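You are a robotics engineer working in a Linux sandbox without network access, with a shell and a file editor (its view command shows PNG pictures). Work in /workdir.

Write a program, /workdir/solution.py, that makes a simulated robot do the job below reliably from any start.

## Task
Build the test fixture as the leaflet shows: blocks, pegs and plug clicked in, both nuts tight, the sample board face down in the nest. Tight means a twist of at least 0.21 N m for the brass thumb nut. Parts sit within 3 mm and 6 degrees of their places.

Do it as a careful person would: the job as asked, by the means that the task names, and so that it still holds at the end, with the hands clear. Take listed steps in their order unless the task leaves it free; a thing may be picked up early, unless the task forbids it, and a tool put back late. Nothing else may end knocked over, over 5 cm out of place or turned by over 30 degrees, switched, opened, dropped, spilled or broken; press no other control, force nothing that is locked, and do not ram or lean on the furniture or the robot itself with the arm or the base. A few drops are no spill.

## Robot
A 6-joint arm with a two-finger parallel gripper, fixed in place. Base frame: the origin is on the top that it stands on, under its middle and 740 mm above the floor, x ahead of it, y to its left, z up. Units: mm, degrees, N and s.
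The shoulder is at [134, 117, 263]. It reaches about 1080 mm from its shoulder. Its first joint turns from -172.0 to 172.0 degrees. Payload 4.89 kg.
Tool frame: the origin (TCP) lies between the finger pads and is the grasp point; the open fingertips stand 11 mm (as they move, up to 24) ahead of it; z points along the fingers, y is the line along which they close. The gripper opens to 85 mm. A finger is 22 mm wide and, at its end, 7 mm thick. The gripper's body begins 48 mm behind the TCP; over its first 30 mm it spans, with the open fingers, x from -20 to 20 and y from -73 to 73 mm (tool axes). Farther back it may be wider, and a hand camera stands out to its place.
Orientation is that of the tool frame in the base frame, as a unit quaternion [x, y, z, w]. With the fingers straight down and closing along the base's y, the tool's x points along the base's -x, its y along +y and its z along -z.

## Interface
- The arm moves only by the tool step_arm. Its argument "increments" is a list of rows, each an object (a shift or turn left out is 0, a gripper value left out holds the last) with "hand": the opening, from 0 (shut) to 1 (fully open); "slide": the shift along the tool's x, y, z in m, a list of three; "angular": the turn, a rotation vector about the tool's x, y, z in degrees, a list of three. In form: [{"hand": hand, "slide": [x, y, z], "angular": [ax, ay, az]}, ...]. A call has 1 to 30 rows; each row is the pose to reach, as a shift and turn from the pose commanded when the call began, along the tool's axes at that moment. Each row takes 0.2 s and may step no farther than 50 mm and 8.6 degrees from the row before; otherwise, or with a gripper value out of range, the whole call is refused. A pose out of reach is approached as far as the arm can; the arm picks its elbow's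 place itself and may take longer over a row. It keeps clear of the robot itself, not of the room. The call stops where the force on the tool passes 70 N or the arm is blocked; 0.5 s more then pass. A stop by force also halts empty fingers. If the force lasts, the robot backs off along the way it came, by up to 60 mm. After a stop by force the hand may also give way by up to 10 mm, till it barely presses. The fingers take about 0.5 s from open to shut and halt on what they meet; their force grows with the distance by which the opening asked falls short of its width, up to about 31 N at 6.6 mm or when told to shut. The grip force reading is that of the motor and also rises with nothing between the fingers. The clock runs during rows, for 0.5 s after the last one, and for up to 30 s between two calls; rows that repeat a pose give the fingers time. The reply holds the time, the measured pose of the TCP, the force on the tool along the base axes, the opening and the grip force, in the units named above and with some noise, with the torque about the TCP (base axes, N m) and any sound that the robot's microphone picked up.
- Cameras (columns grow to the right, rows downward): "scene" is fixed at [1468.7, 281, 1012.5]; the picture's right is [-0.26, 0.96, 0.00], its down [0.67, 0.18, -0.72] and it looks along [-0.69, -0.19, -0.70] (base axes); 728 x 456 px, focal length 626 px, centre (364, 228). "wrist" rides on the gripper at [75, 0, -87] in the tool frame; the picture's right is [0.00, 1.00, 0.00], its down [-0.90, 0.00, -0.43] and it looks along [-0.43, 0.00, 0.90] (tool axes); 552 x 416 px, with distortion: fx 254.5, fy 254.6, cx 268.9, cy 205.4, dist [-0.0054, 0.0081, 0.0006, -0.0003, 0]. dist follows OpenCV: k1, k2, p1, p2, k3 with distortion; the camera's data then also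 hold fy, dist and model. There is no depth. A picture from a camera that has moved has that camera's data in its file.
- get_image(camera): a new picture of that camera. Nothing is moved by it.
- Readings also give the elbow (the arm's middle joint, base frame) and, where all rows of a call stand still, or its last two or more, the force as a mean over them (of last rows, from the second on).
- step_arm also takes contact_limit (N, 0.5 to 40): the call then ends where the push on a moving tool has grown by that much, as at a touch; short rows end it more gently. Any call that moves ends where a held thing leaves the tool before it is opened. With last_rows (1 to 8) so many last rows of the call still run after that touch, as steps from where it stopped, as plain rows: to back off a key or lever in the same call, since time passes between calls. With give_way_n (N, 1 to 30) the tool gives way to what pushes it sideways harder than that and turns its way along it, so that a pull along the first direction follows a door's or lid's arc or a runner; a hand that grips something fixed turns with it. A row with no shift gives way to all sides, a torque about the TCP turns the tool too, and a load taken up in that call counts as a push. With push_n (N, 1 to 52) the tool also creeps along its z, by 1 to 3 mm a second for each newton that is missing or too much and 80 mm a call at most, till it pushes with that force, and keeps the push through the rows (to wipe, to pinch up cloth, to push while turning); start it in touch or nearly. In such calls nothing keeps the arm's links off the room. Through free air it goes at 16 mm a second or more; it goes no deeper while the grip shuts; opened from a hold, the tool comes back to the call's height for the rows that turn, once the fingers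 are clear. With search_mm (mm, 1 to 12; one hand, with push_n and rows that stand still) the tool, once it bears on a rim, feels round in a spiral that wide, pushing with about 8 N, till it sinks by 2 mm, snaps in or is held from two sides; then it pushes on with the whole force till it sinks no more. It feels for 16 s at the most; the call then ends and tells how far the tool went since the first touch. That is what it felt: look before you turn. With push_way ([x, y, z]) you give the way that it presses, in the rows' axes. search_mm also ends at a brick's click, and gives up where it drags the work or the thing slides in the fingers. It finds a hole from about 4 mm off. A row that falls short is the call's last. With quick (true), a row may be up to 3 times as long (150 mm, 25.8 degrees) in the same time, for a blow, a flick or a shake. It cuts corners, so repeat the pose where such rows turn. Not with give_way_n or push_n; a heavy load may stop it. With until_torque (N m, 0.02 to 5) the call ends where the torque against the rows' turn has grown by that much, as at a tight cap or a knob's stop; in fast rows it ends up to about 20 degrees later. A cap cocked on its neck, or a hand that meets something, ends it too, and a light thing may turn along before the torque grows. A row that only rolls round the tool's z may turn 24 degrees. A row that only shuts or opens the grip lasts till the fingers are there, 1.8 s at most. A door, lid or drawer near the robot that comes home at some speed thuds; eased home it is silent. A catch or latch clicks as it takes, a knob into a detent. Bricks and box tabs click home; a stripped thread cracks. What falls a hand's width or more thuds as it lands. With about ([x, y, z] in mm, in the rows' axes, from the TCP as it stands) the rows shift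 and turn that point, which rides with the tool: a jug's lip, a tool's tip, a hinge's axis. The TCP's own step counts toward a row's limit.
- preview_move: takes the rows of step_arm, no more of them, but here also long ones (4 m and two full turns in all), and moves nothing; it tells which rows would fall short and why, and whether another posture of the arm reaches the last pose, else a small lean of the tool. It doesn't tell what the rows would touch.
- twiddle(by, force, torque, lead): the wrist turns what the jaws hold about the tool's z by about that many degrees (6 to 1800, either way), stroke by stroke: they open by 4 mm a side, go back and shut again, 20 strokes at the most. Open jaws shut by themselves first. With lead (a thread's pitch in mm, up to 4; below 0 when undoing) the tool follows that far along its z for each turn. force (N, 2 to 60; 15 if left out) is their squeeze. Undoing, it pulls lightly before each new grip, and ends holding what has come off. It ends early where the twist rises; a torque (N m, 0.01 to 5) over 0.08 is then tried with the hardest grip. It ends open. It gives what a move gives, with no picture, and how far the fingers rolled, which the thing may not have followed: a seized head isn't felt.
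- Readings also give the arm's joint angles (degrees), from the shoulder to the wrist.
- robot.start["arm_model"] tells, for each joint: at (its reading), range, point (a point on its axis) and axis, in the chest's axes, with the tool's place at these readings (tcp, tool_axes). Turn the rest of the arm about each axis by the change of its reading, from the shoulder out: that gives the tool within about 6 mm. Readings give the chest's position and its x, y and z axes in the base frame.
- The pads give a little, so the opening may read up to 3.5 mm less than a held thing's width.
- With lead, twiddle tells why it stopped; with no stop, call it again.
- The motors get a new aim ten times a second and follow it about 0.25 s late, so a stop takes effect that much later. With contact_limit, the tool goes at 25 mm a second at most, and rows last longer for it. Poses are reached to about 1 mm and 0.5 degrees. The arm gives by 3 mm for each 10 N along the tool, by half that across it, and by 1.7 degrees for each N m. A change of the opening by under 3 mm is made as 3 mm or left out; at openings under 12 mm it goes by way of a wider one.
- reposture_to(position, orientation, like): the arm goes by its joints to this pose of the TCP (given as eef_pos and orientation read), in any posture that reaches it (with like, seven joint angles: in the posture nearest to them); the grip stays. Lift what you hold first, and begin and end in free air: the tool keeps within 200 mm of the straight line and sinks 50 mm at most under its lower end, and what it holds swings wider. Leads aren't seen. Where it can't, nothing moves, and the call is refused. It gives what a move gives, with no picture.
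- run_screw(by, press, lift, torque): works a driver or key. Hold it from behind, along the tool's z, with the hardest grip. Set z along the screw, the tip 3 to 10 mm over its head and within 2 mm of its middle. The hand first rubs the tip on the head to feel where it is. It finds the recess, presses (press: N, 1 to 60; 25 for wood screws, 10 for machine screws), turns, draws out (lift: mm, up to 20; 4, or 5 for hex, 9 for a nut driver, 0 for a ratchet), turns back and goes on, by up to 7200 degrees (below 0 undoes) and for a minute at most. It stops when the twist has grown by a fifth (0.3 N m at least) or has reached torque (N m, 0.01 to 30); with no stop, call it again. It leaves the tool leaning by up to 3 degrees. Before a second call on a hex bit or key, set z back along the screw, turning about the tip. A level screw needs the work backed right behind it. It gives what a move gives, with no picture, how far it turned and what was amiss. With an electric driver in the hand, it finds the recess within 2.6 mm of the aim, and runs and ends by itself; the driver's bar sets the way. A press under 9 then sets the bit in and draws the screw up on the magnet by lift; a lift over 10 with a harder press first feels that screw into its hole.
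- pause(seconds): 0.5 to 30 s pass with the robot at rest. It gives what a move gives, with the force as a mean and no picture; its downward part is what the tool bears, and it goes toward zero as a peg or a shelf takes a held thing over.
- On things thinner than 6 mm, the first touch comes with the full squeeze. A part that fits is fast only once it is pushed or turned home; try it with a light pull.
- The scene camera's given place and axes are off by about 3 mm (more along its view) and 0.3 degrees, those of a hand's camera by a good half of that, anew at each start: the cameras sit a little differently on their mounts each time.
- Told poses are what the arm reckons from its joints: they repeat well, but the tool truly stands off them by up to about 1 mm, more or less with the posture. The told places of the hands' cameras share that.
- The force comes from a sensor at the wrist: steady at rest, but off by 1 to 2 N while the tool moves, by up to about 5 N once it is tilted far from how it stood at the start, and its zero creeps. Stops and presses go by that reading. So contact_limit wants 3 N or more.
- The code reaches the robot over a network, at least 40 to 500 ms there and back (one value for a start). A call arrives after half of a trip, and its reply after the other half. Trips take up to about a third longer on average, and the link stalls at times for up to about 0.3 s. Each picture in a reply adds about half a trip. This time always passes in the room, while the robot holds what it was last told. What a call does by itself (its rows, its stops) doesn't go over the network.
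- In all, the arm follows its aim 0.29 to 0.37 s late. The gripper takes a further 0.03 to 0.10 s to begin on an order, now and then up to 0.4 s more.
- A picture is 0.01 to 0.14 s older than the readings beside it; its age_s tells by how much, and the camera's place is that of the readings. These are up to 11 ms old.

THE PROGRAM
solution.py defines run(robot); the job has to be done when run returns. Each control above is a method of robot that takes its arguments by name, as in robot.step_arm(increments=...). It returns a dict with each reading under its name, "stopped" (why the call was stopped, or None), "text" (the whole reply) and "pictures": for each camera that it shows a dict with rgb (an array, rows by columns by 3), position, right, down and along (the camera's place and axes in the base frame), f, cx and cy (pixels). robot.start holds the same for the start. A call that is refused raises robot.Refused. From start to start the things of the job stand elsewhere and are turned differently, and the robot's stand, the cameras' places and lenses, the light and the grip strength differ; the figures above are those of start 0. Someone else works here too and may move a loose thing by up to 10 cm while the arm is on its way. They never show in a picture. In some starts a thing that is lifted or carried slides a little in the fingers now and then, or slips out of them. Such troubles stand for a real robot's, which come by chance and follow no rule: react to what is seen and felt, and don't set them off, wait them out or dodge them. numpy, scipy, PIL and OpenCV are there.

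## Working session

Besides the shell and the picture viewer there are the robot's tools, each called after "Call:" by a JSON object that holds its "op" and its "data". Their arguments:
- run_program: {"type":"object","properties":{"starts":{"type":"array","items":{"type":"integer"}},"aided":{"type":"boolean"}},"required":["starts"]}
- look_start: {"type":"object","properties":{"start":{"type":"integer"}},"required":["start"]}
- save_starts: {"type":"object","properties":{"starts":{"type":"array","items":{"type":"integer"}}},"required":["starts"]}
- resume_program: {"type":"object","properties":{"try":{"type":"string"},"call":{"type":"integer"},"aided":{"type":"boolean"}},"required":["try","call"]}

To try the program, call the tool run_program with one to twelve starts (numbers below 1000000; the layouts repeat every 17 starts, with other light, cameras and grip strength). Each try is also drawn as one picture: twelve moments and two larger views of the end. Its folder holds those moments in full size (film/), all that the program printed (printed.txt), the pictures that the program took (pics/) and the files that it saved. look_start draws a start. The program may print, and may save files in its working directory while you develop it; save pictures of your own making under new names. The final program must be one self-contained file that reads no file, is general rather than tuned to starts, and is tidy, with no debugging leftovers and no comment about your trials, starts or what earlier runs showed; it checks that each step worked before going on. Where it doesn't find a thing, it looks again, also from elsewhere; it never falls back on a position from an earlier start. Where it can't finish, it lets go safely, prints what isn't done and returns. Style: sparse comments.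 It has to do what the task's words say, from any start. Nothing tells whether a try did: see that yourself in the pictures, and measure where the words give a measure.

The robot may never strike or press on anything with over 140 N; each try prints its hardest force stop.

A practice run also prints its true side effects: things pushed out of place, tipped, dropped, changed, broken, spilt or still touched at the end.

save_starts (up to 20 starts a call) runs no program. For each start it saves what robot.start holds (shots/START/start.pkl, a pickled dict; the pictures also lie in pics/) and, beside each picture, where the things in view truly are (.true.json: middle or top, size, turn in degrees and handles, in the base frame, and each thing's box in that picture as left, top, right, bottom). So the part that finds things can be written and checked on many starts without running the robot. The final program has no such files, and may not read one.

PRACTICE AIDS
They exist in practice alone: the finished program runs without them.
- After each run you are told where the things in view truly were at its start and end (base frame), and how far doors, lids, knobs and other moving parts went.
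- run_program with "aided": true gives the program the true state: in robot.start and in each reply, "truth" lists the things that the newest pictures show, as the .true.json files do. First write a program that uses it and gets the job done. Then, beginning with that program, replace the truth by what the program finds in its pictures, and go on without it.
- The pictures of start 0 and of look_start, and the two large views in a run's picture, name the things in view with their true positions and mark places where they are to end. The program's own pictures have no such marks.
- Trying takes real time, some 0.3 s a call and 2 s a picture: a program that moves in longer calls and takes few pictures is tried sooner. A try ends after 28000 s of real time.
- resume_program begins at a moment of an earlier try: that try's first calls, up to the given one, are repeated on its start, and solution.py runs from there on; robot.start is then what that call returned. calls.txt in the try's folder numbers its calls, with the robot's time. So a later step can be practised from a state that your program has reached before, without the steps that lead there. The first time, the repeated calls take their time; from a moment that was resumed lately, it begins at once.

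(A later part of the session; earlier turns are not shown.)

```bash
cd /workdir && cat src/b_arm.py src/c_eye.py
```

```text
# ---------------------------------------------------------------- moving

class Arm:
    def __init__(self, robot, room):
        self.robot, self.room = robot, room
        self.load, self.tucked = None, False
        self.take(robot.start)
        self.aim = self.pose

    def take(self, reply):
        self.reply = reply
        self.pose = shift(*reply['eef_pos'])
        self.pose[:3, :3] = Rotation.from_quat(reply['orientation']).as_matrix()
        self.opening = reply['opening']
        self.force, self.torque = np.array(reply['wrist_force']), np.array(reply['torque'])

    def heard(self, word):
        return any(word in line for line in self.reply['text'].split('\n') if 'heard' in line)

    def call(self, poses, opening=None, **options):
        """One call through the tool poses; returns why it stopped, or None."""
        rows = [{'slide': (move[:3] / 1000).tolist(), 'angular': move[3:].tolist()}
                for move in (between(self.aim, pose) for pose in poses)]
        if opening is not None:
            for row, width in zip(rows, np.broadcast_to(opening, len(rows))):
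                row['hand'] = float(np.clip(width / 85, 0, 1))
        before = self.opening
        self.take(self.robot.step_arm(increments=rows, **options))
        text, stopped = self.reply['text'], self.reply['stopped']
        off = between(poses[-1], self.pose)
        if not stopped and 'out of reach' in text:
            stopped = 'out of reach'
        astray = norm(off[:3]) > 4 or norm(off[3:]) > 2
        self.aim = self.pose if stopped or astray or 'commanded pose' in text or 'push_n' in options else poses[-1]
        if self.load is not None and opening is None and (self.opening < before - 4 or 'left' in (stopped or '')):
            raise Lost('it left the fingers')
        if stopped and 'passed its limit' in stopped:
            raise Trouble('the hand ran into something')
        return stopped

    def follow(self, poses, opening=None, **options):
        for k in range(0, len(poses), 28):
            stopped = self.call(poses[k:k + 28], opening, **options)
            if stopped:
                return stopped
        return None

    def line(self, goal, step=20, twist=6, rest=0, **options):
        return self.follow(straight(self.aim, goal, step, twist) + [goal] * rest, **options)

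    def settle(self, goal, **options):
        """Goes straight to the goal and takes out what is left of the error."""
        if self.line(goal, step=12, rest=1, **options):
            raise Trouble('something is in the way')
        for _ in range(3):
            off = between(goal, self.pose)
            if np.abs(self.pose[:3, 3] - goal[:3, 3]).max() < 0.62 and np.abs(off[3:]).max() < 0.45:
                break
            self.aim = self.pose
            self.line(goal, rest=1)

    def set_opening(self, opening):
        self.call([self.aim], opening)

    def grasp(self, width):
        """Shuts the fingers gently; True if they then hold something of this width."""
        self.call([self.aim] * 3, [width + 3, max(width - 0.5, 12.5), 0])
        return -4 < self.opening - width < 2.5

    def route(self, goal, opening):
        """Tool poses to the goal through free air: up, across by the joints, and down."""
        def clear(poses):
            return self.room.clearance(poses, opening, self.load, tucked=self.tucked)

        start, best, found = self.aim, -99, None
        need = min(2, clear([start]) - 1, clear([goal]) - 1)
        for lift, bow in product((0, 25, 50, 90, 140, 200, 280), (0, 40)):
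            level = min(start[2, 3], goal[2, 3]) + lift
            first, last = (raised(end, max(0, level - end[2, 3])) for end in (start, goal))
            q0, q1 = inverse(first, self.tucked), inverse(last, self.tucked)
            if q0 is None or q1 is None:
                continue
            up, across, down = straight(start, first, 25, 8), self.sweep(q0, q1, bow), straight(last, goal, 25, 8)
            gap = clear(across) if min(pose[2, 3] for pose in across) > level - lift * 0.6 - 12 else -99
            if gap >= need and gap - lift / 100 > best and clear(up + down) >= need:
                best, found = gap - lift / 100, up + [first] * (len(up) > 1) + across + [last] * (len(down) > 1) + down
                if gap >= 14:
                    break
        return found

    @staticmethod
    def sweep(q0, q1, bow):
        count = int(np.abs(q1 - q0).max() / 7) + 2
        while True:
            way = [raised(forward(q0 + t * (q1 - q0))[0], bow * np.sin(np.pi * t)) for t in np.linspace(0, 1, count)]
            steps = np.array([between(a, b) for a, b in zip(way, way[1:])])
            if norm(steps[:, :3], axis=1).max() <= 34 and norm(steps[:, 3:], axis=1).max() <= 7.5:
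                return way[1:]
            count += 1 + count // 5

    def travel(self, goal, opening=None, tucked=False):
        if tucked != self.tucked:
            self.turn_wrist_over(opening)
        way = self.route(goal, max(self.opening, opening or 0))
        if way is None:
            raise Trouble('no free way')
        stopped = self.follow(way + [goal], opening)
        if stopped:
            raise Trouble(stopped)

    def turn_wrist_over(self, opening):
        """Changes between the outward and the tucked wrist, high over the bench."""
        now = inverse(self.aim, self.tucked)
        before = np.array([now[0], 5, 100, 15, np.copysign(24, now[4]), now[5] / 2])
        after = before * (1, 1, 1, 1, -1, 1)
        self.travel(forward(before)[0], opening, self.tucked)
        goal, width = forward(after)[0], self.opening
        self.take(self.robot.reposture_to(position=goal[:3, 3].tolist(), like=np.insert(after, 2, 0).tolist(),
                                          orientation=Rotation.from_matrix(goal[:3, :3]).as_quat().tolist()))
        self.aim, self.tucked = self.pose, self.reply['joint angles'][5] < 0
        if self.load is not None and self.opening < width - 4:
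            raise Lost('it left the fingers')

    def effort(self, *poses, tucked=False):
        """The joint travel through the poses in degrees, endless at or near full stretch; the first may be tucked."""
        joints = [inverse(self.aim, self.tucked), inverse(poses[0], tucked)] + [inverse(pose) for pose in poses[1:]]
        if not all(in_range(q) and q[2] > 24 for q in joints[1:]):
            return np.inf
        return sum(np.abs(b - a).max() for a, b in zip(joints, joints[1:]) if a is not None)


# ---------------------------------------------------------------- seeing

# hue from, hue to, saturation from, saturation to, least brightness (the table has 1)
COLOURS = {
    'base': (84, 128, 0.1, 1, 0.3), 'pink': (305, 358, 0.08, 0.6, 0.4), 'face': (42, 84, 0.06, 0.6, 0.55),
    'red': (352, 380, 0.33, 1, 0.3), 'yellow': (36, 64, 0.33, 1, 0.5), 'blue': (200, 245, 0.2, 1, 0.2),
    'orange': (16, 38, 0.25, 1, 0.5), 'plug': (250, 295, 0.15, 1, 0.2), 'spring': (116, 175, 0.1, 1, 0.15),
    'nut': (30, 66, 0.1, 1, 0.15),
}


def tint_of(images):
    """The colour in which a camera shows the grey table."""
    pixels = np.vstack([image.reshape(-1, 3)[::7] for image in images]).astype(np.float32)
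    pixels = pixels[(pixels.min(axis=1) > 75) & (pixels.max(axis=1) < 245)]
    chroma = pixels / pixels.mean(axis=1, keepdims=True)
    cast = np.median(chroma, axis=0)
    for _ in range(3):
        grey = norm(chroma - cast, axis=1) < 0.08
        cast = np.median(chroma[grey], axis=0)
    return cast * np.median(pixels[grey])


class View:
    """One picture with its camera."""

    def __init__(self, picture, tool=None, opening=0.0):
        self.rgb, self.tool = picture['rgb'], tool
        u, _, vt = np.linalg.svd(np.array([picture['right'], picture['down'], picture['along']]).T)
        self.told = shift(*picture['position'])
        self.told[:3, :3] = u @ vt
        self.focal = np.array([picture['f'], picture.get('fy', picture['f'])])
        self.centre = np.array([picture['cx'], picture['cy']])
        self.dist = picture.get('dist', [0] * 5)
        self.smooth = cv2.GaussianBlur(self.rgb.astype(np.float32), (0, 0), 0.6)
        self.correct(np.zeros(6))
        self.balance(tint_of([self.rgb]) if tool is None else np.full(3, 160.0))
        self.free, self.tops = np.zeros((2, *self.rgb.shape[:2]), np.uint8)
        self.free[4:-4, 4:-4], self.plate = 1, None
        if tool is not None:
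            for box in finger_boxes(opening) + [((-20, -40, -75), (20, 40, -48))]:
                corners = np.array(list(product(*zip(*box))))
                self.paint(self.free, apply(tool, np.maximum(corners, (-99, -99, -80))), 0, 2)

    def correct(self, six):
        self.pose = self.told @ nudge(six)

    def balance(self, tint):
        self.hsv = cv2.cvtColor((self.smooth / tint).astype(np.float32), cv2.COLOR_RGB2HSV)
        self.tint, self.fields = tint, {}

    def paint(self, mask, points, value, margin):
        points = points[apply(inv(self.pose), points)[:, 2] > 5]
        if len(points):
            hull = cv2.convexHull(np.round(self.project(points)).astype(np.int32))
            cv2.fillConvexPoly(mask, hull, value)
            cv2.polylines(mask, [hull], True, value, 2 * margin + 1)

    def project(self, points):
        local = (np.asarray(points, float) - self.pose[:3, 3]) @ self.pose[:3, :3]
        x, y = np.moveaxis(local[..., :2] / np.maximum(local[..., 2:], 1.0), -1, 0)
        k1, k2, p1, p2, k3 = self.dist
        r2 = np.minimum(x * x + y * y, 4)
        gain = 1 + r2 * (k1 + r2 * (k2 + r2 * k3))
        return np.stack([x * gain + 2 * p1 * x * y + p2 * (r2 + 2 * x * x),
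                         y * gain + p1 * (r2 + 2 * y * y) + 2 * p2 * x * y], axis=-1) * self.focal + self.centre

    @staticmethod
    def pick(image, pixels, mode=cv2.INTER_LINEAR):
        pixels = np.clip(np.atleast_3d(pixels.T).T if pixels.ndim == 2 else pixels, -9, 9999).astype(np.float32)
        return cv2.remap(image, pixels, None, mode)

    def shows(self, pixels):
        u, v = np.moveaxis(np.clip(np.round(pixels), 0, np.array(self.free.shape[::-1]) - 1).astype(int), -1, 0)
        return self.free[v, u] > 0

    def field(self, colour):
        if colour not in self.fields:
            hue, saturation, value = np.moveaxis(self.hsv, -1, 0)
            if colour == 'dark':
                mask = np.clip((0.88 - value) / 0.16, 0, 1) * ((saturation < 0.25) | (value < 0.4))
            elif colour == 'black':
                mask = np.clip((0.62 - value) / 0.15, 0, 1) * ((saturation < 0.2) | (value < 0.3))
            elif colour == 'back':
                mask = self.field('dark') * self.unlike_plate()
            elif colour in ('white', 'grey'):
                pale = (saturation < 0.1) & (value > 0.55)
                table = (pale * self.free * (1 - self.tops)).astype(np.float32)
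                brighter = value * cv2.blur(table, (91, 91)) / (cv2.blur(value * table, (91, 91)) + 0.01)
                if colour == 'white':
                    mask = pale * np.where(self.tops, value > 0.75, np.clip((brighter - 1.05) / 0.1, 0, 1))
                else:
                    mask = pale * np.where(self.tops, 1, 0.5 + np.clip(np.abs(brighter - 1) / 0.2, 0, 0.5))
            else:
                h0, h1, s0, s1, v0 = COLOURS[colour]
                mask = ((hue - h0) % 360 <= h1 - h0) & (saturation >= s0) & (saturation <= s1) & (value >= v0)
            self.fields[colour] = mask.astype(np.float32)
        return self.fields[colour]

    def unlike_plate(self):
        """The board's back is as dark as the plate, but less blue."""
        pixels = self.project(apply(self.plate, oblong(170, 116, PLATE_THICK, 0)[:, :3])) if self.plate is not None else None
        if pixels is None or self.shows(pixels).sum() < 25:
            return 1
        dark = cv2.GaussianBlur(self.smooth / self.tint * self.field('dark')[..., None], (0, 0), 1.5).astype(np.float32)
        blue = dark[..., 2] / (dark[..., :2].mean(axis=2) + 0.001)
        return np.clip((np.median(self.pick(blue, pixels[self.shows(pixels)][None])) - 0.017 - blue) / 0.02, 0, 1)

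    def votes(self, colour):
        """1 where the colour is, -1 where it is not, 0 where the view is hidden."""
        if (colour,) not in self.fields:
            self.fields[colour, ] = cv2.GaussianBlur((2 * self.field(colour) - 1) * self.free, (0, 0), 1.0)
        return self.fields[colour, ]

    def grain(self):
        """Where edges run and which way, as the cosine and sine of twice their angle."""
        if 'grain' not in self.fields:
            smooth = cv2.GaussianBlur(self.smooth, (0, 0), 0.6)
            gx, gy = (cv2.Sobel(smooth, cv2.CV_32F, k, 1 - k, scale=1 / 8) for k in (1, 0))
            xx, yy, xy = (gx * gx).sum(axis=2), (gy * gy).sum(axis=2), (gx * gy).sum(axis=2)
            gain = self.free / (cv2.dilate(xx + yy, np.ones((5, 5))) + 12)
            self.fields['grain'] = cv2.GaussianBlur(np.dstack([(yy - xx) * gain, -2 * xy * gain]), (0, 0), 0.7)
        return self.fields['grain']

    def expect(self, things):
        """Notes where the tops of trays, base and plate show, and hides the other known things."""
        prisms = [(pose, name in SUPPORTS and k == 0, solid) for name, pose in things.items() if name not in FIXED
                  for k, solid in enumerate(SHAPES[kind_of(name)])]
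        labels = np.zeros_like(self.free)
        for pose, top, (x, y, z0, z1, lx, ly, round_) in sorted(prisms, key=lambda row: row[0][2, 3] + row[2][3]):
            rim = (ring(lx, 0, 0, x, y) if round_ else oblong(lx, ly, 0, 0, x, y))[:, :3]
            points = apply(pose, np.vstack([rim + (0, 0, z) for z in (z0, z1)[top:]]))
            self.paint(labels, points, *((1, 0) if top else (2, 2)))
        self.free[labels == 2] = 0
        self.tops, self.plate, self.fields = cv2.erode(np.minimum(labels, 1), np.ones((5, 5))), things.get('plate'), {}

    def share(self, colour, points):
        """The share of those points in sight that have the colour, and the share that are in sight."""
        pixels = self.project(points)
        seen = self.shows(pixels)
        if not seen.any():
            return 0.0, 0.0
        return self.pick(self.field(colour), pixels[seen][None]).mean(), seen.mean()

    def edges(self, model, reach):
        """For outline points (place, tangent, wall): the nearest edges, their normals and which are usable."""
        place, tangent, wall = model[:, :3], model[:, 3:6], model[:, 6:9]
        pixels = self.project(place)
        along = self.project(place + 0.5 * tangent) - pixels
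        along /= norm(along, axis=1, keepdims=True) + 1e-9
        across = along[:, ::-1] * (-1, 1)
        offsets = np.arange(-reach - 1, reach + 1.01, 0.25)
        line = pixels[:, None] + offsets[:, None] * across[:, None]
        profile = sum(self.pick(self.smooth, line + k * along[:, None], cv2.INTER_CUBIC) for k in (-1, 0, 1)) / 3
        slope, offsets = norm(profile[:, 6:] - profile[:, :-6], axis=2), offsets[3:-3]
        inner = slope[:, 1:-1]
        peaks = inner * (inner >= slope[:, :-2]) * (inner > slope[:, 2:])
        k = 1 + np.argmax(peaks * np.exp(-0.5 * (offsets[1:-1] / reach) ** 2), axis=1)
        rows = np.arange(len(k))
        a, b, c = slope[rows, k - 1], slope[rows, k], slope[rows, k + 1]
        found = offsets[k] + 0.25 * np.clip(0.5 * (a - c) / np.minimum(a - 2 * b + c, -1e-6), -1, 1)
        facing = (np.cross(wall, tangent) * (self.pose[:3, 3] - place)).sum(axis=1) > 0
        width = np.abs(((self.project(place + wall) - pixels) * across).sum(axis=1))
        usable = self.shows(pixels) & ~(facing & (width > 0.6) & (width < 3.5))
        return pixels + found[:, None] * across, across, usable, usable & (peaks.max(axis=1) > 8)


def outline(corners, z, wall, spacing=4.0):
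    """Points on a level polygon, anticlockwise round solids and clockwise round holes."""
    rows = []
    for a, b in zip(np.array(corners, float), np.roll(corners, -1, axis=0)):
        length = norm(b - a)
        for t in np.linspace(1.5, length - 1.5, max(3, int(length / spacing))) / length:
            rows.append([*(a + t * (b - a)), z, *((b - a) / length), 0, 0, 0, -wall])
    return np.array(rows)


def oblong(lx, ly, z, wall, x=0.0, y=0.0, hole=False, spacing=4.0):
    corners = np.array([(-1, -1), (1, -1), (1, 1), (-1, 1)]) * (lx / 2, ly / 2) + (x, y)
    return outline(corners[::-1] if hole else corners, z, wall, spacing)


def ring(diameter, z, wall, x=0.0, y=0.0, hole=False, count=20):
    angle = np.arange(count) * 2 * np.pi / count
    c, s, way, one = np.cos(angle), np.sin(angle), -1 if hole else 1, np.ones(count)
    return np.c_[x + c * diameter / 2, y + s * diameter / 2, z * one, -s * way, c * way, 0 * one,
                 0 * one, 0 * one, -wall * one]


def posed(pose, model):
    return np.c_[apply(pose, model[:, :3]), model[:, 3:6] @ pose[:3, :3].T, model[:, 6:9] @ pose[:3, :3].T]


def fit(views, build, count, reaches=(6, 3, 2, 2), stiffness=0.03):
    """Fits the parameters of build(x), an outline, to the views; also gives the share of it that matches."""
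    x = np.zeros(count)
    for reach in reaches:
        model = build(x)
        found = [view.edges(model, reach) for view in views]

        def misses(x):
            place = build(x)[:, :3]
            return np.concatenate([((view.project(place[good]) - pixels[good]) * across[good]).sum(axis=1)
                                   for view, (pixels, across, _, good) in zip(views, found)])

        x = least_squares(lambda x: np.r_[misses(x), stiffness * x], x, loss='cauchy', f_scale=0.2 * reach,
                          max_nfev=25).x
    usable = sum(entry[2].sum() for entry in found)
    return x, (np.abs(misses(x)) < 0.7).sum() / max(usable, 12)


def fit_flat(views, model, pose, **options):
    """Refines a pose by sliding and turning it on a level."""
    def moved(x):
        return flat(*(pose[:2, 3] + x[:2]), x[2]) @ shift(*-pose[:2, 3]) @ pose

    x, quality = fit(views, lambda x: posed(moved(x), model), 3, **options)
    return moved(x), quality


def top_view(views, colour, frame, size, z, cell):
    """A map of the colour on a level: 1 where it is, -1 where it is not, 0 where no view shows the place."""
    x, y = np.meshgrid(*(np.arange(-(half // cell), half // cell + 1) * cell for half in np.array(size) / 2))
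    points = apply(frame, np.stack([x, y, 0 * x], axis=-1))
    points[..., 2] = z
    result, steepest = np.zeros(x.shape, np.float32), np.zeros(x.shape)
    for view in views:
        pixels, ray = view.project(points), view.pose[:3, 3] - points
        steep = ray[..., 2] / norm(ray, axis=-1) ** 2 * view.shows(pixels)
        result = np.where(steep > steepest, 2 * view.pick(view.field(colour), pixels) - 1, result)
        steepest = np.maximum(steepest, steep)
    return result


def match(views, pattern, frame, size, yaws, cell=2.0, allowed=None):
    """The best place of a pattern in an area round the frame, and its score from -1 to 1.

    A pattern lists (colour, height, weight, lx, ly, x, y): oblongs that should or should not have a colour.
    """
    half = int(max(np.hypot(abs(x) + lx / 2, abs(y) + ly / 2) for *_, lx, ly, x, y in pattern) / cell) + 2
    gx, gy = np.meshgrid(*[np.arange(-half, half + 1) * cell] * 2)
    stamps = {}
    for colour, z, weight, lx, ly, x, y in pattern:
        stamp = stamps.setdefault((colour, z), np.zeros(gx.shape, np.float32))
        stamp[(np.abs(gx - x) <= lx / 2) & (np.abs(gy - y) <= ly / 2)] = weight
    total = sum(np.abs(stamp).sum() for stamp in stamps.values())
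    padded = np.array(size) + 2 * half * cell
    maps = {key: top_view(views, key[0], frame, padded, key[1], cell) for key in stamps}
    best, place = -2.0, None
    for yaw in yaws:
        spin = cv2.getRotationMatrix2D((half, half), -float(yaw), 1)
        score = sum(cv2.matchTemplate(maps[key], cv2.warpAffine(stamp, spin, stamp.shape), cv2.TM_CCORR)
                    for key, stamp in stamps.items()) / total
        x, y = np.meshgrid(*((np.arange(n) - n // 2) * cell for n in score.shape[::-1]))
        if allowed is not None:
            score[~allowed(apply(frame, np.stack([x, y, 0 * x], axis=-1)))] = -1
        k = np.unravel_index(np.argmax(score), score.shape)
        if score[k] > best:
            best, place = score[k], frame @ flat(x[k], y[k], yaw)
    return flat(*place[:2, 3], yaw_of(place)), best
```

```bash
cd /workdir && cat src/d_find.py src/d_pose.py
```

```text
# ---------------------------------------------------------------- finding the things

def patch(colour, z, lx, ly, border=12):
    return [(colour, z, -1, lx + 2 * border, ly + 2 * border, 0, 0), (colour, z, 1, lx, ly, 0, 0)]


def board_pattern(face_up, z):
    side = 1 if face_up else -1
    colour = 'face' if face_up else 'back'
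    pattern = [(colour, z, -1, 104, 76, 0, 0), (colour, z, 1.5, 51, 56, -16.3, 0), (colour, z, 1.5, 33, 39, 25.6, 8.5 * side)]
    if face_up:
        pattern += [('face', z, 0, 27, 38, 26.5, 8.5), ('dark', z + 4, 2, 25, 36, 26.5, 8.5),
                    ('dark', z + 4, -2, 14, 24, 26.5, 8.5), ('dark', z + 4, 2, 12, 16, 3.7, -20.3)]
    return pattern


BOARD_CORNERS = [(-42, -28), (9.3, -28), (9.3, -11), (42, -11), (42, 28), (-42, 28)]
PATTERNS = {
    'board': board_pattern(True, TRAY_TOP + 4),
    'base': patch('base', BASE_TOP, 250, 155),
    'spring tray': patch('pink', 13, 220, 100),
    'block tray': patch('pink', TRAY_TOP, 200, 70),
    'plate': patch('dark', PLATE_THICK, 190, 130) + [('dark', PLATE_THICK, 0, 130, 66, 0, 0),
                                                     ('orange', 26, 12, 12, 28, 50, -7)],
}
OUTLINES = {
    'board': outline(BOARD_CORNERS, 2, 4, 3),
    'back': outline([(-41.4, 27.4), (39.2, 27.4), (39.2, -9.4), (9.3, -9.4), (9.3, -27.4), (-41.4, -27.4)], -2, -4, 3),
    'base': np.vstack([oblong(250, 155, BASE_TOP, 12, spacing=12)]
                      + [oblong(lx, ly, BASE_TOP, 0, x, y, True, 3) for x, y, lx, ly in SLOTS.values()]),
    'spring tray': oblong(220, 100, 13, 13),
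    'block tray': oblong(200, 70, TRAY_TOP, TRAY_TOP),
    'leaflet': oblong(420, 300, 0, 0, 0, 150, spacing=10),
    'plate': np.vstack([oblong(190, 130, PLATE_THICK, PLATE_THICK, spacing=6),
                        oblong(45.7, 56.6, PLATE_THICK, PLATE_THICK, -11.45, 0, True)]
                       + [oblong(8.6, 8.6, PLATE_THICK, 0, x, y, True) for x, y in SOCKETS]
                       + [ring(9.3, PLATE_THICK, 0, x, y, True, 10) for x in (-80, 80) for y in (-50, 50)]),
}
LEAST_SCORE = {'spring tray': 0.3, 'block tray': 0.3, 'plate': 0.6, 'board': 0.55}

# a part's colour, and the radius and heights of a core that shows it
CORES = {'red': ('red', 3, 4, 12), 'yellow': ('yellow', 3, 4, 12), 'blue': ('blue', 3, 4, 12),
         'coupler': ('orange', 4, 15, 17), 'plug': ('plug', 5, 12, 30), 'spring': ('spring', 4, 10, 20),
         'peg': ('white', 3, 8, 14), 'nut': ('nut', 8, 8, 14)}


def core(name):
    _, radius, low, high = CORES[kind_of(name)]
    return np.vstack([ring(2 * radius, z, 0, count=8)[:, :3] for z in np.linspace(low, high, 3)])


def find_base(views, frame, size):
    """The base's pose; its slots tell which end is which."""
    pose, score = match(views, PATTERNS['base'], frame, size, range(0, 180, 3), 3.0)
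    slots = [(x, y + dy, BASE_TOP) for x, y, _, _ in SLOTS.values() for dy in (-8, -4, 0, 4, 8)]

    def shade(candidate):
        total = 0
        for view in views:
            pixels = view.project(apply(candidate, slots))
            total += np.where(view.shows(pixels), view.pick(view.hsv[..., 2], pixels[None])[0], 1).sum()
        return total

    fitted = [fit_flat(views, OUTLINES['base'], pose @ turn('z', a))[0] for a in (0, 180)]
    return min(fitted, key=shade), score


def calibrate(views, base):
    """The base's pose and the hand camera's error on its mount, from views of the base all round."""
    def build(x):
        for view in views:
            view.correct(x[3:])
        return posed(base @ flat(*x[:3]), OUTLINES['base'])

    x, quality = fit(views, build, 9, reaches=(7, 4, 2, 2), stiffness=0.3)
    return base @ flat(*x[:3]), x[3:], quality


def find_leaflet(views, base):
    """Looks behind the base for an outline that is brighter inside than outside."""
    rim = oblong(420, 300, 0, 0, 0, 150, spacing=36)
    outward = np.cross(rim[:, 3:6], (0, 0, 1))
    best = np.array([0.0, 220.0, 0.0])
    for span, counts, reach in (((200, 150, 40), (21, 25, 21), 9), ((24, 14, 6), (9, 9, 9), 4)):
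        tries = best + np.array(list(product(*(np.linspace(-s, s, n) for s, n in zip(span, counts)))))
        poses = np.array([base @ flat(*at) for at in tries]) @ EASEL
        score = 0
        for view in views:
            inner, outer = (view.project((rim[:, :3] + side * reach * outward) @ poses[:, :3, :3].transpose(0, 2, 1)
                                         + poses[:, None, :3, 3]) for side in (-1, 1))
            bright = view.hsv[..., 2] * (1 - view.hsv[..., 1])
            step = np.clip(view.pick(bright, inner) - np.maximum(view.pick(bright, outer), 0.95), -0.1, 0.15)
            score = score + (step * view.shows(inner) * view.shows(outer)).sum(axis=1)
        best = tries[np.argmax(score)]
    return fit_flat(views, OUTLINES['leaflet'], poses[np.argmax(score)], reaches=(4, 3, 2))


# ---------------------------------------------------------------- a part's pose from its colours

# the colour of each prism in a part's shape; the row of pins has none, one sees through it
LOOKS = {'red': ('red', 'black', None), 'yellow': ('yellow', 'black', None), 'blue': ('blue', 'black', None),
         'coupler': ('grey', 'black', 'orange'), 'plug': ('plug', 'black', 'plug'), 'peg': ('white',) * 3,
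         'spring': ('spring',), 'nut': ('nut', 'nut'), 'board': ('face', 'face', 'any', 'black'),
         'plate': ('dark', 'white', 'orange', 'dark')}
BORES = {'nut': [disc(8, 0, 15)], 'spring': [disc(9.5, 0, SPRING_HIGH)]}
EDGE_WEIGHT = 4
DIRECTIONS = skin(((-3, -3, -3), (3, 3, 3)), 1) / norm(skin(((-3, -3, -3), (3, 3, 3)), 1), axis=1, keepdims=True)


@lru_cache(maxsize=None)
def patches(kind):
    """Small patches of a part's surface: places, normals times area, colours, and the directions they show from."""
    spacing = {'plate': 9, 'board': 4.5}.get(kind, 2.8)
    places, normals, colours = [], [], []
    for (x, y, z0, z1, lx, ly, round_), colour in zip(SHAPES[kind], LOOKS[kind]):
        size = np.array([lx, ly, z1 - z0])
        for axis, side in product(range(3) if colour not in (None, 'any') else (), (-1, 1)):
            ticks = [(np.arange(n) + 0.5) * 2 / n - 1 for n in np.ceil(size / spacing)]
            ticks[axis] = [side]
            unit = np.array(list(product(*ticks)), float)
            normal = np.eye(3)[[axis] * len(unit)] * side * np.prod(size) / size[axis] / len(unit)
            if round_:
                shrink = (np.abs(unit[:, :2]).max(axis=1) + 1e-9) / (norm(unit[:, :2], axis=1) + 1e-9)
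                unit[:, :2] *= shrink[:, None]
                normal = (normal if axis == 2 else unit * (1, 1, 0) * norm(normal[0])) * shrink[:, None] ** 2
            places.append(unit * size / 2 + (x, y, (z0 + z1) / 2))
            normals.append(normal)
            colours += ['back' if colour == 'face' and (axis, side) == (2, -1) else colour] * len(unit)
    places = np.vstack(places)
    return places, np.vstack(normals), np.array(colours), shown_from(kind, places)


@lru_cache(maxsize=None)
def creases(kind):
    """Short pieces of a part's edges: their middles, their spans, and the directions they show from."""
    spacing, pieces = {'plate': 9, 'board': 4.5}.get(kind, 3), []
    for x, y, z0, z1, lx, ly, round_ in [solid for solid, colour in zip(SHAPES[kind], LOOKS[kind]) if colour] + BORES.get(kind, []):
        angle = np.linspace(0, 2 * np.pi, 17) if round_ else np.pi * np.arange(1, 10, 2) / 4
        rim = np.c_[np.cos(angle), np.sin(angle)] * (lx, ly) / (2 if round_ else 2 ** 0.5) + (x, y)
        low, high = (np.c_[rim, np.full(len(rim), z)] for z in (z0, z1))
        edges = [*zip(high, high[1:]), *zip(low, low[1:]), *zip(low[1:], () if round_ else high[1:])]
        for a, b in edges if z1 - z0 > 3 else edges[:len(rim) - 1]:
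            count = int(np.ceil(norm(b - a) / spacing))
            pieces += [(a + (b - a) * (k + 0.5) / count, (b - a) / count) for k in range(count)]
    places, spans = np.array(pieces).transpose(1, 0, 2)
    return places, spans, shown_from(kind, places)


def shown_from(kind, places):
    solids = [column[[colour is not None for colour in LOOKS[kind]]] for column in solids_of({kind: np.eye(4)})]
    rays = DIRECTIONS[:, None] * np.geomspace(1, 30, 10)[:, None]
    return np.array([distances((places[:, None] + ray).reshape(-1, 3), *solids).min(axis=0).reshape(len(places), -1).min(axis=1)
                     for ray in rays]) > -0.1


def edge_agreement(views, kind, poses):
    """For each pose: the length of the part's edges that the pictures show, and the length that they should."""
    places, spans, shown = creases(kind)
    right, whole = np.zeros(len(poses)), np.zeros(len(poses))
    turned = poses[:, :3, :3].transpose(0, 2, 1)
    for view in views:
        eye = (turned @ (view.pose[:3, 3] - poses[:, :3, 3])[..., None])[..., 0]
        pixels = view.project(places @ turned + poses[:, None, :3, 3])
        du, dv = np.moveaxis(view.project((places + spans) @ turned + poses[:, None, :3, 3]) - pixels, -1, 0)
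        length, seen = np.hypot(du, dv) + 1e-6, shown[np.argmax(eye @ DIRECTIONS.T, axis=1)]
        cosine, sine = np.moveaxis(view.pick(view.grain(), pixels), -1, 0)
        right += (seen * ((du * du - dv * dv) * cosine + 2 * du * dv * sine) / length).sum(axis=1)
        whole += (seen * length * view.shows(pixels)).sum(axis=1)
    return right, whole


def agreement(views, kind, poses):
    """For each pose: the picture area where the part's colours are right less that where they are wrong, and the sum."""
    places, normals, colours, shown = patches(kind)
    right, whole = np.zeros(len(poses)), np.zeros(len(poses))
    turned = poses[:, :3, :3].transpose(0, 2, 1)
    for view in views:
        eye = (turned @ (view.pose[:3, 3] - poses[:, :3, 3])[..., None])[..., 0]
        facing = np.maximum(eye @ normals.T - (places * normals).sum(axis=1), 0)
        area = facing * shown[np.argmax(eye @ DIRECTIONS.T, axis=1)] * view.focal.prod()
        area /= ((eye ** 2).sum(axis=1)[:, None] - 2 * eye @ places.T + (places ** 2).sum(axis=1)) ** 1.5
        pixels = view.project(places @ turned + poses[:, None, :3, 3])
        for colour in set(colours):
            these = colours == colour
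            vote = view.pick(view.votes(colour), pixels[:, these])
            if colour == 'white':
                # only faces that look up are brighter than the table
                area[:, these] *= np.clip(poses[:, 2, :3] @ normals[these].T / norm(normals[these], axis=1) * 2, 0.05, 1)
            right += (area[:, these] * vote).sum(axis=1)
        whole += (area * view.shows(pixels)).sum(axis=1)
    return right, whole


def climb(views, kind, poses, spread, rounds=12, brood=30):
    """Improves each pose by random steps about the part's middle, of about `spread` (mm, degrees) at first.

    Returns the poses, best first, their scores, and their qualities: 1.5 or more for a part in plain view.
    """
    random, middle = np.random.default_rng(0), middle_of(kind)
    for scale in np.geomspace(1, 0.06, rounds):
        steps = random.normal(size=(len(poses), brood, 6)) * spread * scale
        steps[:, 0] = 0
        steps[:, 1::3, :3] *= 0.2
        steps[:, 2::3, 3:] *= 0.2
        slides, spins = steps.reshape(-1, 2, 3).transpose(1, 0, 2)
        tries = np.repeat(poses, brood, axis=0)
        centres = tries[:, :3, :3] @ middle + tries[:, :3, 3] + slides
        tries[:, :3, :3] = Rotation.from_rotvec(spins, degrees=True).as_matrix() @ tries[:, :3, :3]
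        tries[:, :3, 3] = centres - tries[:, :3, :3] @ middle
        (colour, area), (edge, length) = agreement(views, kind, tries), edge_agreement(views, kind, tries)
        score = colour + EDGE_WEIGHT * edge
        best = np.arange(len(poses)) * brood + score.reshape(-1, brood).argmax(axis=1)
        poses = tries[best]
    best = best[np.argsort(-score[best])]
    return tries[best], score[best], (colour / np.maximum(area, 30) + EDGE_WEIGHT * edge / np.maximum(length, 30))[best]


def stances(kind):
    """The ways a part can rest on a level top, upright first, with its middle over the origin."""
    ways = [np.eye(4), turn('y', 90), turn('y', -90), turn('x', 90), turn('x', -90), turn('x', 180)]
    ways = {'plate': ways[:1], 'board': [ways[0], FACE_DOWN], 'spring': ways[:2], 'nut': [ways[0], ways[1], ways[5]],
            'peg': [ways[0], ways[1], ways[5]]}.get(kind, ways)
    return [shift(*-apply(way, middle_of(kind))[:2], -apply(way, part_points(kind))[:, 2].min()) @ way for way in ways]


def pose_near(views, kind, point, floors, seats=()):
    """The pose of a part whose middle is near the point, and its quality.

    It is likely to rest on one of the floors or to sit in one of the seats, but may lean on something.
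    """
    def search(poses, spread):
        poses = poses[np.argsort(-agreement(views, kind, poses)[0])]
        for count, scale, rounds, brood in ((150, 1, 5, 8), (24, 0.6, 8, 14), (4, 0.3, 10, 30)):
            poses, score, quality = climb(views, kind, poses[:count], np.array(spread) * scale, rounds, brood)
        return poses, score[0], quality[0]

    resting = [flat(*point[:2], yaw, floor) @ way for floor in floors for way in stances(kind) for yaw in range(0, 360, 15)]
    resting = search(np.array(resting + list(seats)), (5, 5, 0, 0, 0, 10))[0]
    _, score, quality = climb(views, kind, resting[:1], np.array((1, 1, 1, 0, 0, 1)))
    spins = np.array([nudge(np.r_[0, 0, 0, spin]) for spin in Rotation.random(500, random_state=0).as_rotvec(degrees=True)])
    leaning = search(np.r_[resting, shift(*point) @ spins @ shift(*-middle_of(kind))], (4, 4, 4, 15, 15, 15))
    return (resting[0], quality[0]) if score[0] > 0.93 * leaning[1] else (leaning[0][0], leaning[2])


def likely_spots(views, kind, around, size, solids):
    """Points just clear of the solids where the views agree on a part's telling colour, best first."""
    colour, radius = CORES[kind][:2]
    x, y = np.meshgrid(*[np.arange(-size, size + 1, 3.0)] * 2)
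    grid = np.array([np.stack([x + around[0], y + around[1], 0 * x + z], axis=-1) for z in range(6, 90, 7)])
    score, count = np.zeros(grid.shape[:3]), np.zeros(grid.shape[:3])
    for view in views:
        scale = view.focal[0] / view.pose[2, 3]
        blurred = cv2.GaussianBlur(view.field(colour) * view.free, (0, 0), radius * scale)
        for k, level in enumerate(grid):
            pixels = view.project(level)
            score[k] += view.pick(blurred, pixels)
            count[k] += view.shows(pixels)
    score = (score / (count + 1) * (1 - 0.3 * np.hypot(x, y) / size) - grid[..., 2] / 2000).ravel()
    order = np.argsort(-score)[:min(20000, (score > 0.08).sum())]
    points = grid.reshape(-1, 3)[order]
    points = points[np.abs(distances(points, *solids).min(axis=0) - 15) < 13]
    while len(points):
        yield points[0]
        points = points[norm(points[:, :2] - points[0, :2], axis=1) > 25]
```

```bash
cd /workdir && cat src/e_bench.py src/f_hand.py
```

```text
# ---------------------------------------------------------------- keeping track of the bench

class Bench:
    """Looks at the things and keeps the room's model up to date."""

    def __init__(self, robot):
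        self.robot, self.room = robot, Room()
        self.arm, self.at = Arm(robot, self.room), self.room.at
        self.lens_error, self.tint, self.scene_pose = np.zeros(6), None, None
        self.last_seen = {}
        self.in_tray = {name: tray for tray, pockets in POCKETS.items() for name in pockets}

    def snap(self):
        picture = self.robot.get_image(camera='wrist')['pictures']['wrist']
        view = View(picture, self.arm.pose, self.arm.opening)
        if self.tint is None:
            self.tint = tint_of([view.rgb])
        view.correct(self.lens_error)
        view.balance(self.tint)
        return view

    def viewpoint(self, point, distance, headings, tilts=(0, 10, 20, 30, 45)):
        """A free tool pose from which the hand's camera sees the point; headings count from the base's."""
        options = []
        for heading, tilt in product(headings, tilts):
            tool = turn('z', yaw_of(self.at['base']) + heading) @ DOWN @ turn('y', tilt)
            eye = tool @ LENS @ turn('y', 14)
            goal = shift(*(point - apply(eye, (0, 0, distance)))) @ tool
            options.append((10 * abs(tilt) + self.arm.effort(goal), goal))
        options.sort(key=lambda option: option[0])
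        return next((goal for _, goal in options if self.room.clearance([goal], 0) > 10), None)

    def look(self, point, distance, headings=range(0, 360, 45), **options):
        goal = self.viewpoint(point, distance, headings, **options)
        if goal is None:
            raise Trouble('no place to look from')
        self.arm.travel(goal, 0)
        return self.snap()

    def overview(self, x, y=20):
        return self.look(apply(self.at['base'], (x, y, 0)), 440, (90, -90))

    def first_look(self):
        """Finds base and leaflet with the scene camera, then looks closer on the side away from the robot."""
        picture = self.robot.start['pictures']['scene']
        for height in (0, 340, 460, 580):
            if height:
                self.arm.line(raised(self.arm.aim, max(height - self.arm.aim[2, 3], 20)), step=30)
                picture = self.robot.get_image(camera='scene')['pictures']['scene']
            scene = View(picture)
            base, score = match([scene], PATTERNS['base'], np.eye(4), (1800, 1800), range(0, 180, 5), 5.0)
            if score > 0.7:
                break
        if score < 0.4:
            raise Trouble('the base is not in sight')
        base = base @ turn('z', 0 if inv(base)[1, 3] > 0 else 180)
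        self.at['base'] = base = fit_flat([scene], OUTLINES['base'], base, reaches=(8, 6, 3, 2))[0]
        self.at['leaflet'] = leaflet = find_leaflet([scene], base)[0]
        if self.arm.aim[2, 3] < 330:
            self.arm.line(raised(self.arm.aim, 340 - self.arm.aim[2, 3]), step=30)
        for y in range(20, 200, 30):
            goal = self.viewpoint(apply(base, (270 + y, y, 0)), 440, (90, -90))
            if goal is not None and shoulder_gap(leaflet, inverse(goal)[:1]) > 8:
                break
        view = self.overview(270 + y, y)
        seen, quality = fit_flat([view], OUTLINES['base'], base, reaches=(10, 6, 3, 2))
        if quality > 0.6:
            self.at['base'], scene.pose = seen, seen @ inv(base) @ scene.pose
        self.at['leaflet'], self.scene_pose = find_leaflet([scene, view], self.at['base'])[0], scene.pose
        self.find_things([view], ('spring tray', 'plate'), strict=False)
        return view

    def measure_base(self, far):
        """Measures the base and the hand camera's mounting, and finds the loose things."""
        for x in (0, 60, -60):
            views = [far, self.overview(x)]
            self.at['base'], score = find_base(views[1:], self.at['base'], (120, 120))
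            middle = apply(self.at['base'], (0, 0, BASE_TOP))
            close = []
            for heading in (90, 0, 180, -90):
                if len(close) < 3 and self.viewpoint(middle, 230, (heading,), (-10, 0)) is not None:
                    close.append(self.look(middle, 230, (heading,), tilts=(-10, 0)))
            views.append(self.overview(-270))
            self.tint = tint_of([view.rgb for view in views])
            for view in views:
                view.balance(self.tint)
            self.at['base'], self.lens_error, quality = calibrate(views + close, self.at['base'])
            if score > 0.7 and quality > 0.7:
                return views
        raise Trouble('the base could not be measured')

    def find_things(self, views, names, strict=True):
        for name in names:
            others = [other for other in ('base', 'spring tray', 'block tray') if other != name]
            period = 360 if name in ('plate', 'board') else 180
            pose, score = match(views, PATTERNS[name], self.at['base'], (1200, 700), range(0, period, 5), 3.0,
                                self.room.off(others))
            if score > LEAST_SCORE[name]:
                pose = raised(pose, TRAY_TOP + 2) if name == 'board' else pose
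                pose = fit_flat(views, OUTLINES[name], pose)[0]
                if name in POCKETS:
                    pose = max((pose, pose @ turn('z', 180)), key=lambda way: self.filling(name, way, views))
                self.move_to(name, pose)
            elif strict:
                raise Trouble(f'the {name} is not in sight')

    def filling(self, tray, pose, views):
        """How well the colours on a tray agree with the parts that should be in it."""
        return sum(np.prod(view.share(CORES[kind_of(name)][0], apply(pose @ shift(*POCKETS[tray][name]), core(name))))
                   for name, holder in self.in_tray.items() if holder == tray for view in views)

    def move_to(self, name, pose):
        self.at[name] = pose
        if name == 'board' and 'rest' not in self.at:
            self.at['rest'] = raised(pose, -pose[2, 3])
        for part, tray in self.in_tray.items():
            if tray == name:
                self.at[part] = pose @ shift(*POCKETS[tray][part])

    def survey(self):
        """Views of the whole bench."""
        here, views = apply(inv(self.at['base']), self.arm.aim[:3, 3])[0], []
        for x in sorted((-270, 0, 290), key=lambda x: abs(x - here)):
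            with suppress(Trouble):
                views.append(self.overview(x))
        return views

    def see_leaflet(self):
        scene = View(self.robot.get_image(camera='scene')['pictures']['scene'])
        scene.pose = self.scene_pose
        pose, quality = find_leaflet([scene], self.at['base'])
        if quality > 0.55 and apart(pose, self.at['leaflet']) > 12:
            self.at['leaflet'] = pose

    def confirm(self, name, view):
        """Corrects a part's pose from a close view; False if it is not where it was."""
        thing = self.in_tray.get(name, name)
        if thing in OUTLINES:
            pose, quality = fit_flat([view], self.outline_of(thing), self.at[thing], reaches=(8, 4, 2, 2))
            if quality > 0.5 and apart(pose, self.at[thing]) < 20:
                self.move_to(thing, pose)
            elif thing != name:
                return False
        self.prepare([view], name)
        (pose,), _, (quality,) = climb([view], kind_of(name), self.at[name][None], np.array((2, 2, 0, 0, 0, 2)))
        if thing == 'spring tray':
            self.move_to(thing, shift(*(pose - self.at[name])[:2, 3]) @ self.at[thing])
        if thing != name:
            return view.share('pink', apply(self.at[name], core(name)))[0] < 0.4
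        if apart(pose, self.at[name]) > 3.5:
            self.at[name] = pose
        return quality > 0.5

    def prepare(self, views, name):
        """Tells the views what else is in them; a spring must not be hidden with the base's posts."""
        shown = (name, 'base') if kind_of(name) == 'spring' else (name,)
        for view in views:
            view.expect({other: pose for other, pose in self.at.items() if other not in shown})

    def outline_of(self, name):
        return OUTLINES['back' if name == 'board' and self.at[name][2, 2] < 0 else name]

    def look_round(self, point, distance):
        """Slanting views of a point from up to three sides."""
        views = {}
        for tilts, heading in product(((-25,), (-10, 0), (10, 20)), (90, -30, -150, -90, 30, 150)):
            if len(views) < 3 and heading not in views:
                with suppress(Trouble):
                    views[heading] = self.look(point, distance, (heading,), tilts=tilts)
        return list(views.values())

    def spots(self, name, views, around, size):
        """The points at which a part may be, best first."""
        if name not in OUTLINES:
            points = likely_spots(views, kind_of(name), around, size, self.room.solids())
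        else:
            patterns = [PATTERNS[name]] + [board_pattern(up, z) for up in (True, False) for z in (6, 36, 76) if name == 'board']
            found = [match(views, pattern, shift(*around[:2]), (2 * size, 2 * size), range(0, 360, 10), 3.0)
                     for pattern in patterns]
            heights = [pattern[0][1] for pattern in patterns]
            points = [apply(pose, (*middle_of(name)[:2], z)) for (pose, score), z
                      in sorted(zip(found, heights), key=lambda entry: -entry[0][1]) if score > 0.25]
        return list(islice((point for point in points if -225 < apply(inv(self.at['base']), point)[1] < 330), 4))

    def forget(self, name):
        """Takes a part off the map, so that it is looked for anew."""
        self.in_tray.pop(name, None)
        self.last_seen[name] = apply(self.at.pop(name), middle_of(kind_of(name)))

    def locate(self, name, goal):
        """Looks for a part that has fallen or been moved: round the point where it last was, then everywhere."""
        last = self.last_seen[name]
        for around, size in ((last, 130), (self.at['base'][:3, 3], 600)):
            views = self.look_round(around, 200) if around is last else self.survey()
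            if around is not last:
                self.find_things(views, POCKETS, strict=False)
            self.prepare(views, name)
            for point in self.spots(name, views, around, size):
                close = views if around is last and norm((point - last)[:2]) < 30 else self.look_round(point, 180)
                if len(close) > 1 and self.identify(name, close, point, goal):
                    return
        raise Trouble(f'the {name} cannot be found')

    def identify(self, name, views, point, goal):
        """Notes how a part lies near the point, if it is there."""
        kind = kind_of(name)
        self.prepare(views, name)
        pockets = {tray: self.at[tray] @ shift(*POCKETS[tray][name]) for tray in POCKETS if name in POCKETS[tray]}
        seats = [seat for seat in (*pockets.values(), goal) if norm(seat[:2, 3] - point[:2]) < 25]
        pose, quality = pose_near(views, kind, point, self.room.floors(point), seats)
        gap = distances(apply(pose, part_points(kind, 4)), *self.room.solids()).min()
        if quality < 1.25 or not -10 < gap < 6:
            return False
        self.at[name] = pose
        if name in OUTLINES:
            pose, quality = fit_flat(views, self.outline_of(name), pose)
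            self.at[name] = pose if quality > 0.5 else self.at[name]
        for tray, seat in pockets.items():
            if self.sits(name, seat):
                self.at[name], self.in_tray[name] = seat, tray
        return True

    def sits(self, name, place):
        kind, pose = kind_of(name), self.at[name]
        period = {'spring': 1, 'nut': 1, 'peg': 90, 'plate': 360, 'board': 360}.get(kind, 180)
        return (norm(apply(pose, middle_of(kind)) - apply(place, middle_of(kind))) < 3 and slant(pose, place) < 6
                and abs(wrap(yaw_of(pose) - yaw_of(place), period)) < 6)


# ---------------------------------------------------------------- taking and putting down

# width across the jaws, and height of the fingertips over the part's seat
HOLDS = {'red': (44, 2), 'yellow': (44, 2), 'blue': (44, 2), 'coupler': (32, 2), 'plug': (34, 10),
         'peg': (14, 2), 'spring': (16, 9), 'nut': (27.5, 4), 'plate': (14, 16)}
WAYS_ROUND = {'peg': range(0, 360, 90), 'spring': range(0, 360, 30), 'nut': range(0, 360, 30)}


class Grip:
    """A tool pose in a part's frame, with the middle of the fingertips `depth` beyond the point `tips`."""

    def __init__(self, width, tips, yaw=0.0, tilt=0.0, depth=0.0, cost=0.0, aside=0.0):
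        self.width, self.cost = width, cost
        self.tool = shift(*tips) @ turn('z', yaw) @ DOWN @ turn('y', tilt) @ shift(aside, 0, depth - tip_ahead(width))

    def suits(self, pose):
        """Whether the hand comes from above and stays over the table for a part in this pose."""
        tool, hand = pose @ self.tool, hand_balls(round(self.width))
        return tool[2, 2] < -0.45 and abs(tool[2, 1]) < 0.6 and (hand[:, :3] @ tool[2, :3] + tool[2, 3] - hand[:, 3]).min() > 0.7


def upright_grips(kind):
    """The ways to take an upright part from above."""
    width, height = HOLDS[kind]
    if kind == 'plate':
        return [Grip(width, (-50, 0, height), yaw, tilt, cost=abs(tilt))
                for yaw in (90, -90) for tilt in (0, 10, -10, 20, -20)]
    offsets = (0,) if kind in ('spring', 'nut') else (0, 1.5, -1.5, 3, -3, 4.5, -4.5)
    tilts = (0,) if kind == 'nut' else (0, 8, -8, 16, -16, 25, -25)
    return [Grip(width, apply(turn('z', yaw), (offset, 0, height + 11 * abs(np.sin(np.radians(tilt))))), yaw, tilt,
                 cost=abs(tilt) + abs(offset))
            for yaw, offset, tilt in product(WAYS_ROUND.get(kind, (0, 180)), offsets, tilts)]


def board_grips():
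    """Across the board's wide part, or from its label end to its notch where it stands out over the rest."""
    across = [Grip(56, (x, 0, 0), yaw, tilt, depth, abs(wrap(tilt, 180)) / 5 + abs(x + 27) / 4 + 2 * (6 - depth))
              for x, yaw, tilt, depth in product((-27, -15, -3), (0, 180), range(-180, 180, 10), (6, 4, 2.5, 1))]
    along = [Grip(51.5, (-16.3, -21, -1), 90 * side, -tilt * side, cost=5 + tilt / 5)
             for side in (1, -1) for tilt in (15, 22, 30, 38)]
    points = part_points('board')
    return [grip for grip in across + along if apply(inv(grip.tool), points)[:, 2].min() > -42]


@lru_cache(maxsize=None)
def all_grips(kind):
    """The ways to take a part by its body from any side."""
    if kind in ('plate', 'board'):
        return board_grips() if kind == 'board' else upright_grips(kind)
    _, _, z0, z1, lx, ly, round_ = SHAPES[kind][0]
    ways = product(range(0, 360, 30 if round_ else 90), range(0, 360, 10), (5, 3, 1, -1), (0, 3, -3, 6, -6, 8, -8))
    return [Grip(lx if yaw % 180 else ly, (0, 0, (z0 + z1) / 2), yaw, tilt, depth, abs(aside) / 3 - depth, aside)
            for yaw, tilt, depth, aside in ways]


def way_in(tool, length=70):
    return [tool @ shift(z=-back) for back in (0, length / 4, length / 2, length)]


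class Hand(Bench):
    """Takes parts, carries them and puts them down."""

    def __init__(self, robot):
        super().__init__(robot)
        self.held = self.grip = self.in_hand = self.taken_from = None

    def plan(self, name, grips, goals):
        """The cheapest grip that is clear at the part and at one of the goals, that goal, and the wrist's posture."""
        place = self.at[name]
        options = [(grip.cost + 30 * tucked + self.arm.effort(place @ grip.tool, tucked=tucked) / 100, grip, tucked)
                   for grip, tucked in product(grips, (False, True))]
        best, choice = -0.5, None
        for _, grip, tucked in sorted((option for option in options if option[0] < np.inf), key=lambda option: option[0]):
            at_part = self.clear(name, place, grip, 10, tucked, best)
            if at_part <= best + 0.1:
                continue
            efforts = np.array([self.arm.effort(place @ grip.tool, goal @ grip.tool, tucked=tucked) for goal in goals])
            for k in np.argsort(efforts)[:min(16, np.isfinite(efforts).sum())]:
                gap = min(at_part, self.clear(name, goals[k], grip, 6, least=best))
                if gap > best + 0.1:
                    best, choice = gap, (grip, goals[k], tucked)
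                if gap > 0.8:
                    return choice
        if choice is None:
            raise Cramped(f'no room to take the {name}')
        return choice

    def clear(self, name, place, grip, slack, tucked=False, least=-0.5):
        """The hand's least gap on its way to a part and up with it; stops early below `least`."""
        tool = place @ grip.tool
        gap = self.room.clearance([tool], grip.width + slack, None, (name,), tucked)
        if gap <= least:
            return gap
        return min(gap, self.room.clearance(way_in(tool)[1:], grip.width + slack, None, (name,), tucked),
                   self.room.clearance([tool, raised(tool, 70)], grip.width, None, (name,), tucked))

    def fetch(self, name, grips, goals):
        """Looks at a part from close by, takes it and lifts it; returns the goal that suits the grip."""
        for _ in range(5):
            grip, goal, tucked = self.plan(name, grips, goals)
            before = self.at[name]
            self.arm.travel(way_in(before @ grip.tool)[-1], grip.width + 12, tucked)
            if not self.confirm(name, self.snap()):
                if name in self.in_tray:
                    self.find_things(self.survey(), [self.in_tray[name]])
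                if apart(before, self.at[name]) < 4:
                    raise Lost(f'the {name} is not where it was')
            elif apart(before, self.at[name]) < 8 and self.clear(name, self.at[name], grip, 10, tucked) > -0.5:
                break
        else:
            raise Lost(f'the {name} does not stay in one place')
        self.take(name, grip)
        start = self.arm.aim
        self.arm.follow([raised(start, dz) for dz in (3, 6, 10, 14, 20, 30, 45, 60, 70)])
        return goal

    def take(self, name, grip):
        tool = self.at[name] @ grip.tool
        self.arm.line(tool @ shift(z=-32), opening=grip.width + 10)
        self.arm.settle(tool, contact_limit=8)
        if not self.arm.grasp(grip.width):
            self.arm.set_opening(max(self.arm.opening, grip.width) + 10)
            raise Lost(f'the {name} was not gripped')
        off = between(tool, self.arm.pose)
        self.held, self.grip, self.taken_from = name, grip, self.at.pop(name)
        self.in_hand = inv(grip.tool @ shift(off[0], 0, off[2]) @ turn('y', off[4]))
        self.arm.load = balls(apply(self.in_hand, part_points(kind_of(name))), 0)
        self.in_tray.pop(name, None)

    def let_go(self, place=None, slack=10, back=70):
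        if self.held:
            self.at[self.held] = self.arm.pose @ self.in_hand if place is None else place
        self.held = self.arm.load = None
        self.arm.set_opening(self.arm.opening + slack)
        self.back_off(back)

    def back_off(self, length):
        start = self.arm.aim
        self.arm.follow([start @ shift(z=-length * share) for share in (0.05, 0.12, 0.25, 0.45, 0.7, 1)])

    def carry(self, goal, above):
        """Brings the held part over its goal; returns the tool's pose for the part at the goal."""
        tool = goal @ inv(self.in_hand)
        self.arm.travel(raised(tool, above))
        return tool

    def set_down(self, goal):
        tool = self.carry(goal, 30)
        if not self.arm.line(raised(tool, 10), step=5, contact_limit=6):
            self.arm.line(raised(tool, -8), step=2, contact_limit=4)
        self.let_go(goal)

    def free_places(self, name, stance):
        """Poses for a part in this stance on bare table; one on its side has its top to the table's edge."""
        kind, base = kind_of(name), self.at['base']
        radius = norm(apply(stance, part_points(kind))[:, :2], axis=1).max()
        grid = np.array(list(product(range(-330, 331, 30), range(-140, 86, 25), [10.0])))
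        room = distances(apply(base, grid), *self.room.solids(('table', name))).min(axis=0) - radius
        merit = np.where(room > 12, np.minimum(room, 55) - norm(grid[:, :2] - (0, -125), axis=1) / 12, -np.inf)
        top, places = stance[:2, 2], []
        yaws = range(0, 360, 30) if norm(top) < 0.5 else np.arange(-130, -49, 20) - np.degrees(np.arctan2(*top[::-1]))
        while len(places) < 4 * len(yaws) and merit.max() > -np.inf:
            spot = grid[np.argmax(merit)]
            places += [base @ flat(*spot[:2], yaw) @ stance for yaw in yaws]
            merit[norm(grid - spot, axis=1) < 70] = -np.inf
        return places

    def put_aside(self):
        """Sets the held part down on a free spot, or else where it came from."""
        name = self.held
        stance = min(stances(kind_of(name)), key=lambda stance: slant(stance, self.taken_from))
        places = sorted(self.free_places(name, stance), key=lambda place: self.arm.effort(place @ self.grip.tool))
        self.set_down(next((place for place in places if self.clear(name, place, self.grip, 10) > 0), self.taken_from))
        self.forget(name)

    def regrasp(self, name, wanted):
        """Moves a part to a free spot, in the first of the wanted stances that one grip can give it."""
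        grips = [grip for grip in all_grips(kind_of(name)) if grip.suits(self.at[name])]
        for stance in wanted:
            with suppress(Cramped):
                suited = [grip for grip in grips if grip.suits(stance)]
                self.set_down(self.fetch(name, suited, self.free_places(name, stance)))
                return self.forget(name)
        raise Cramped(f'no room to take the {name}')
```

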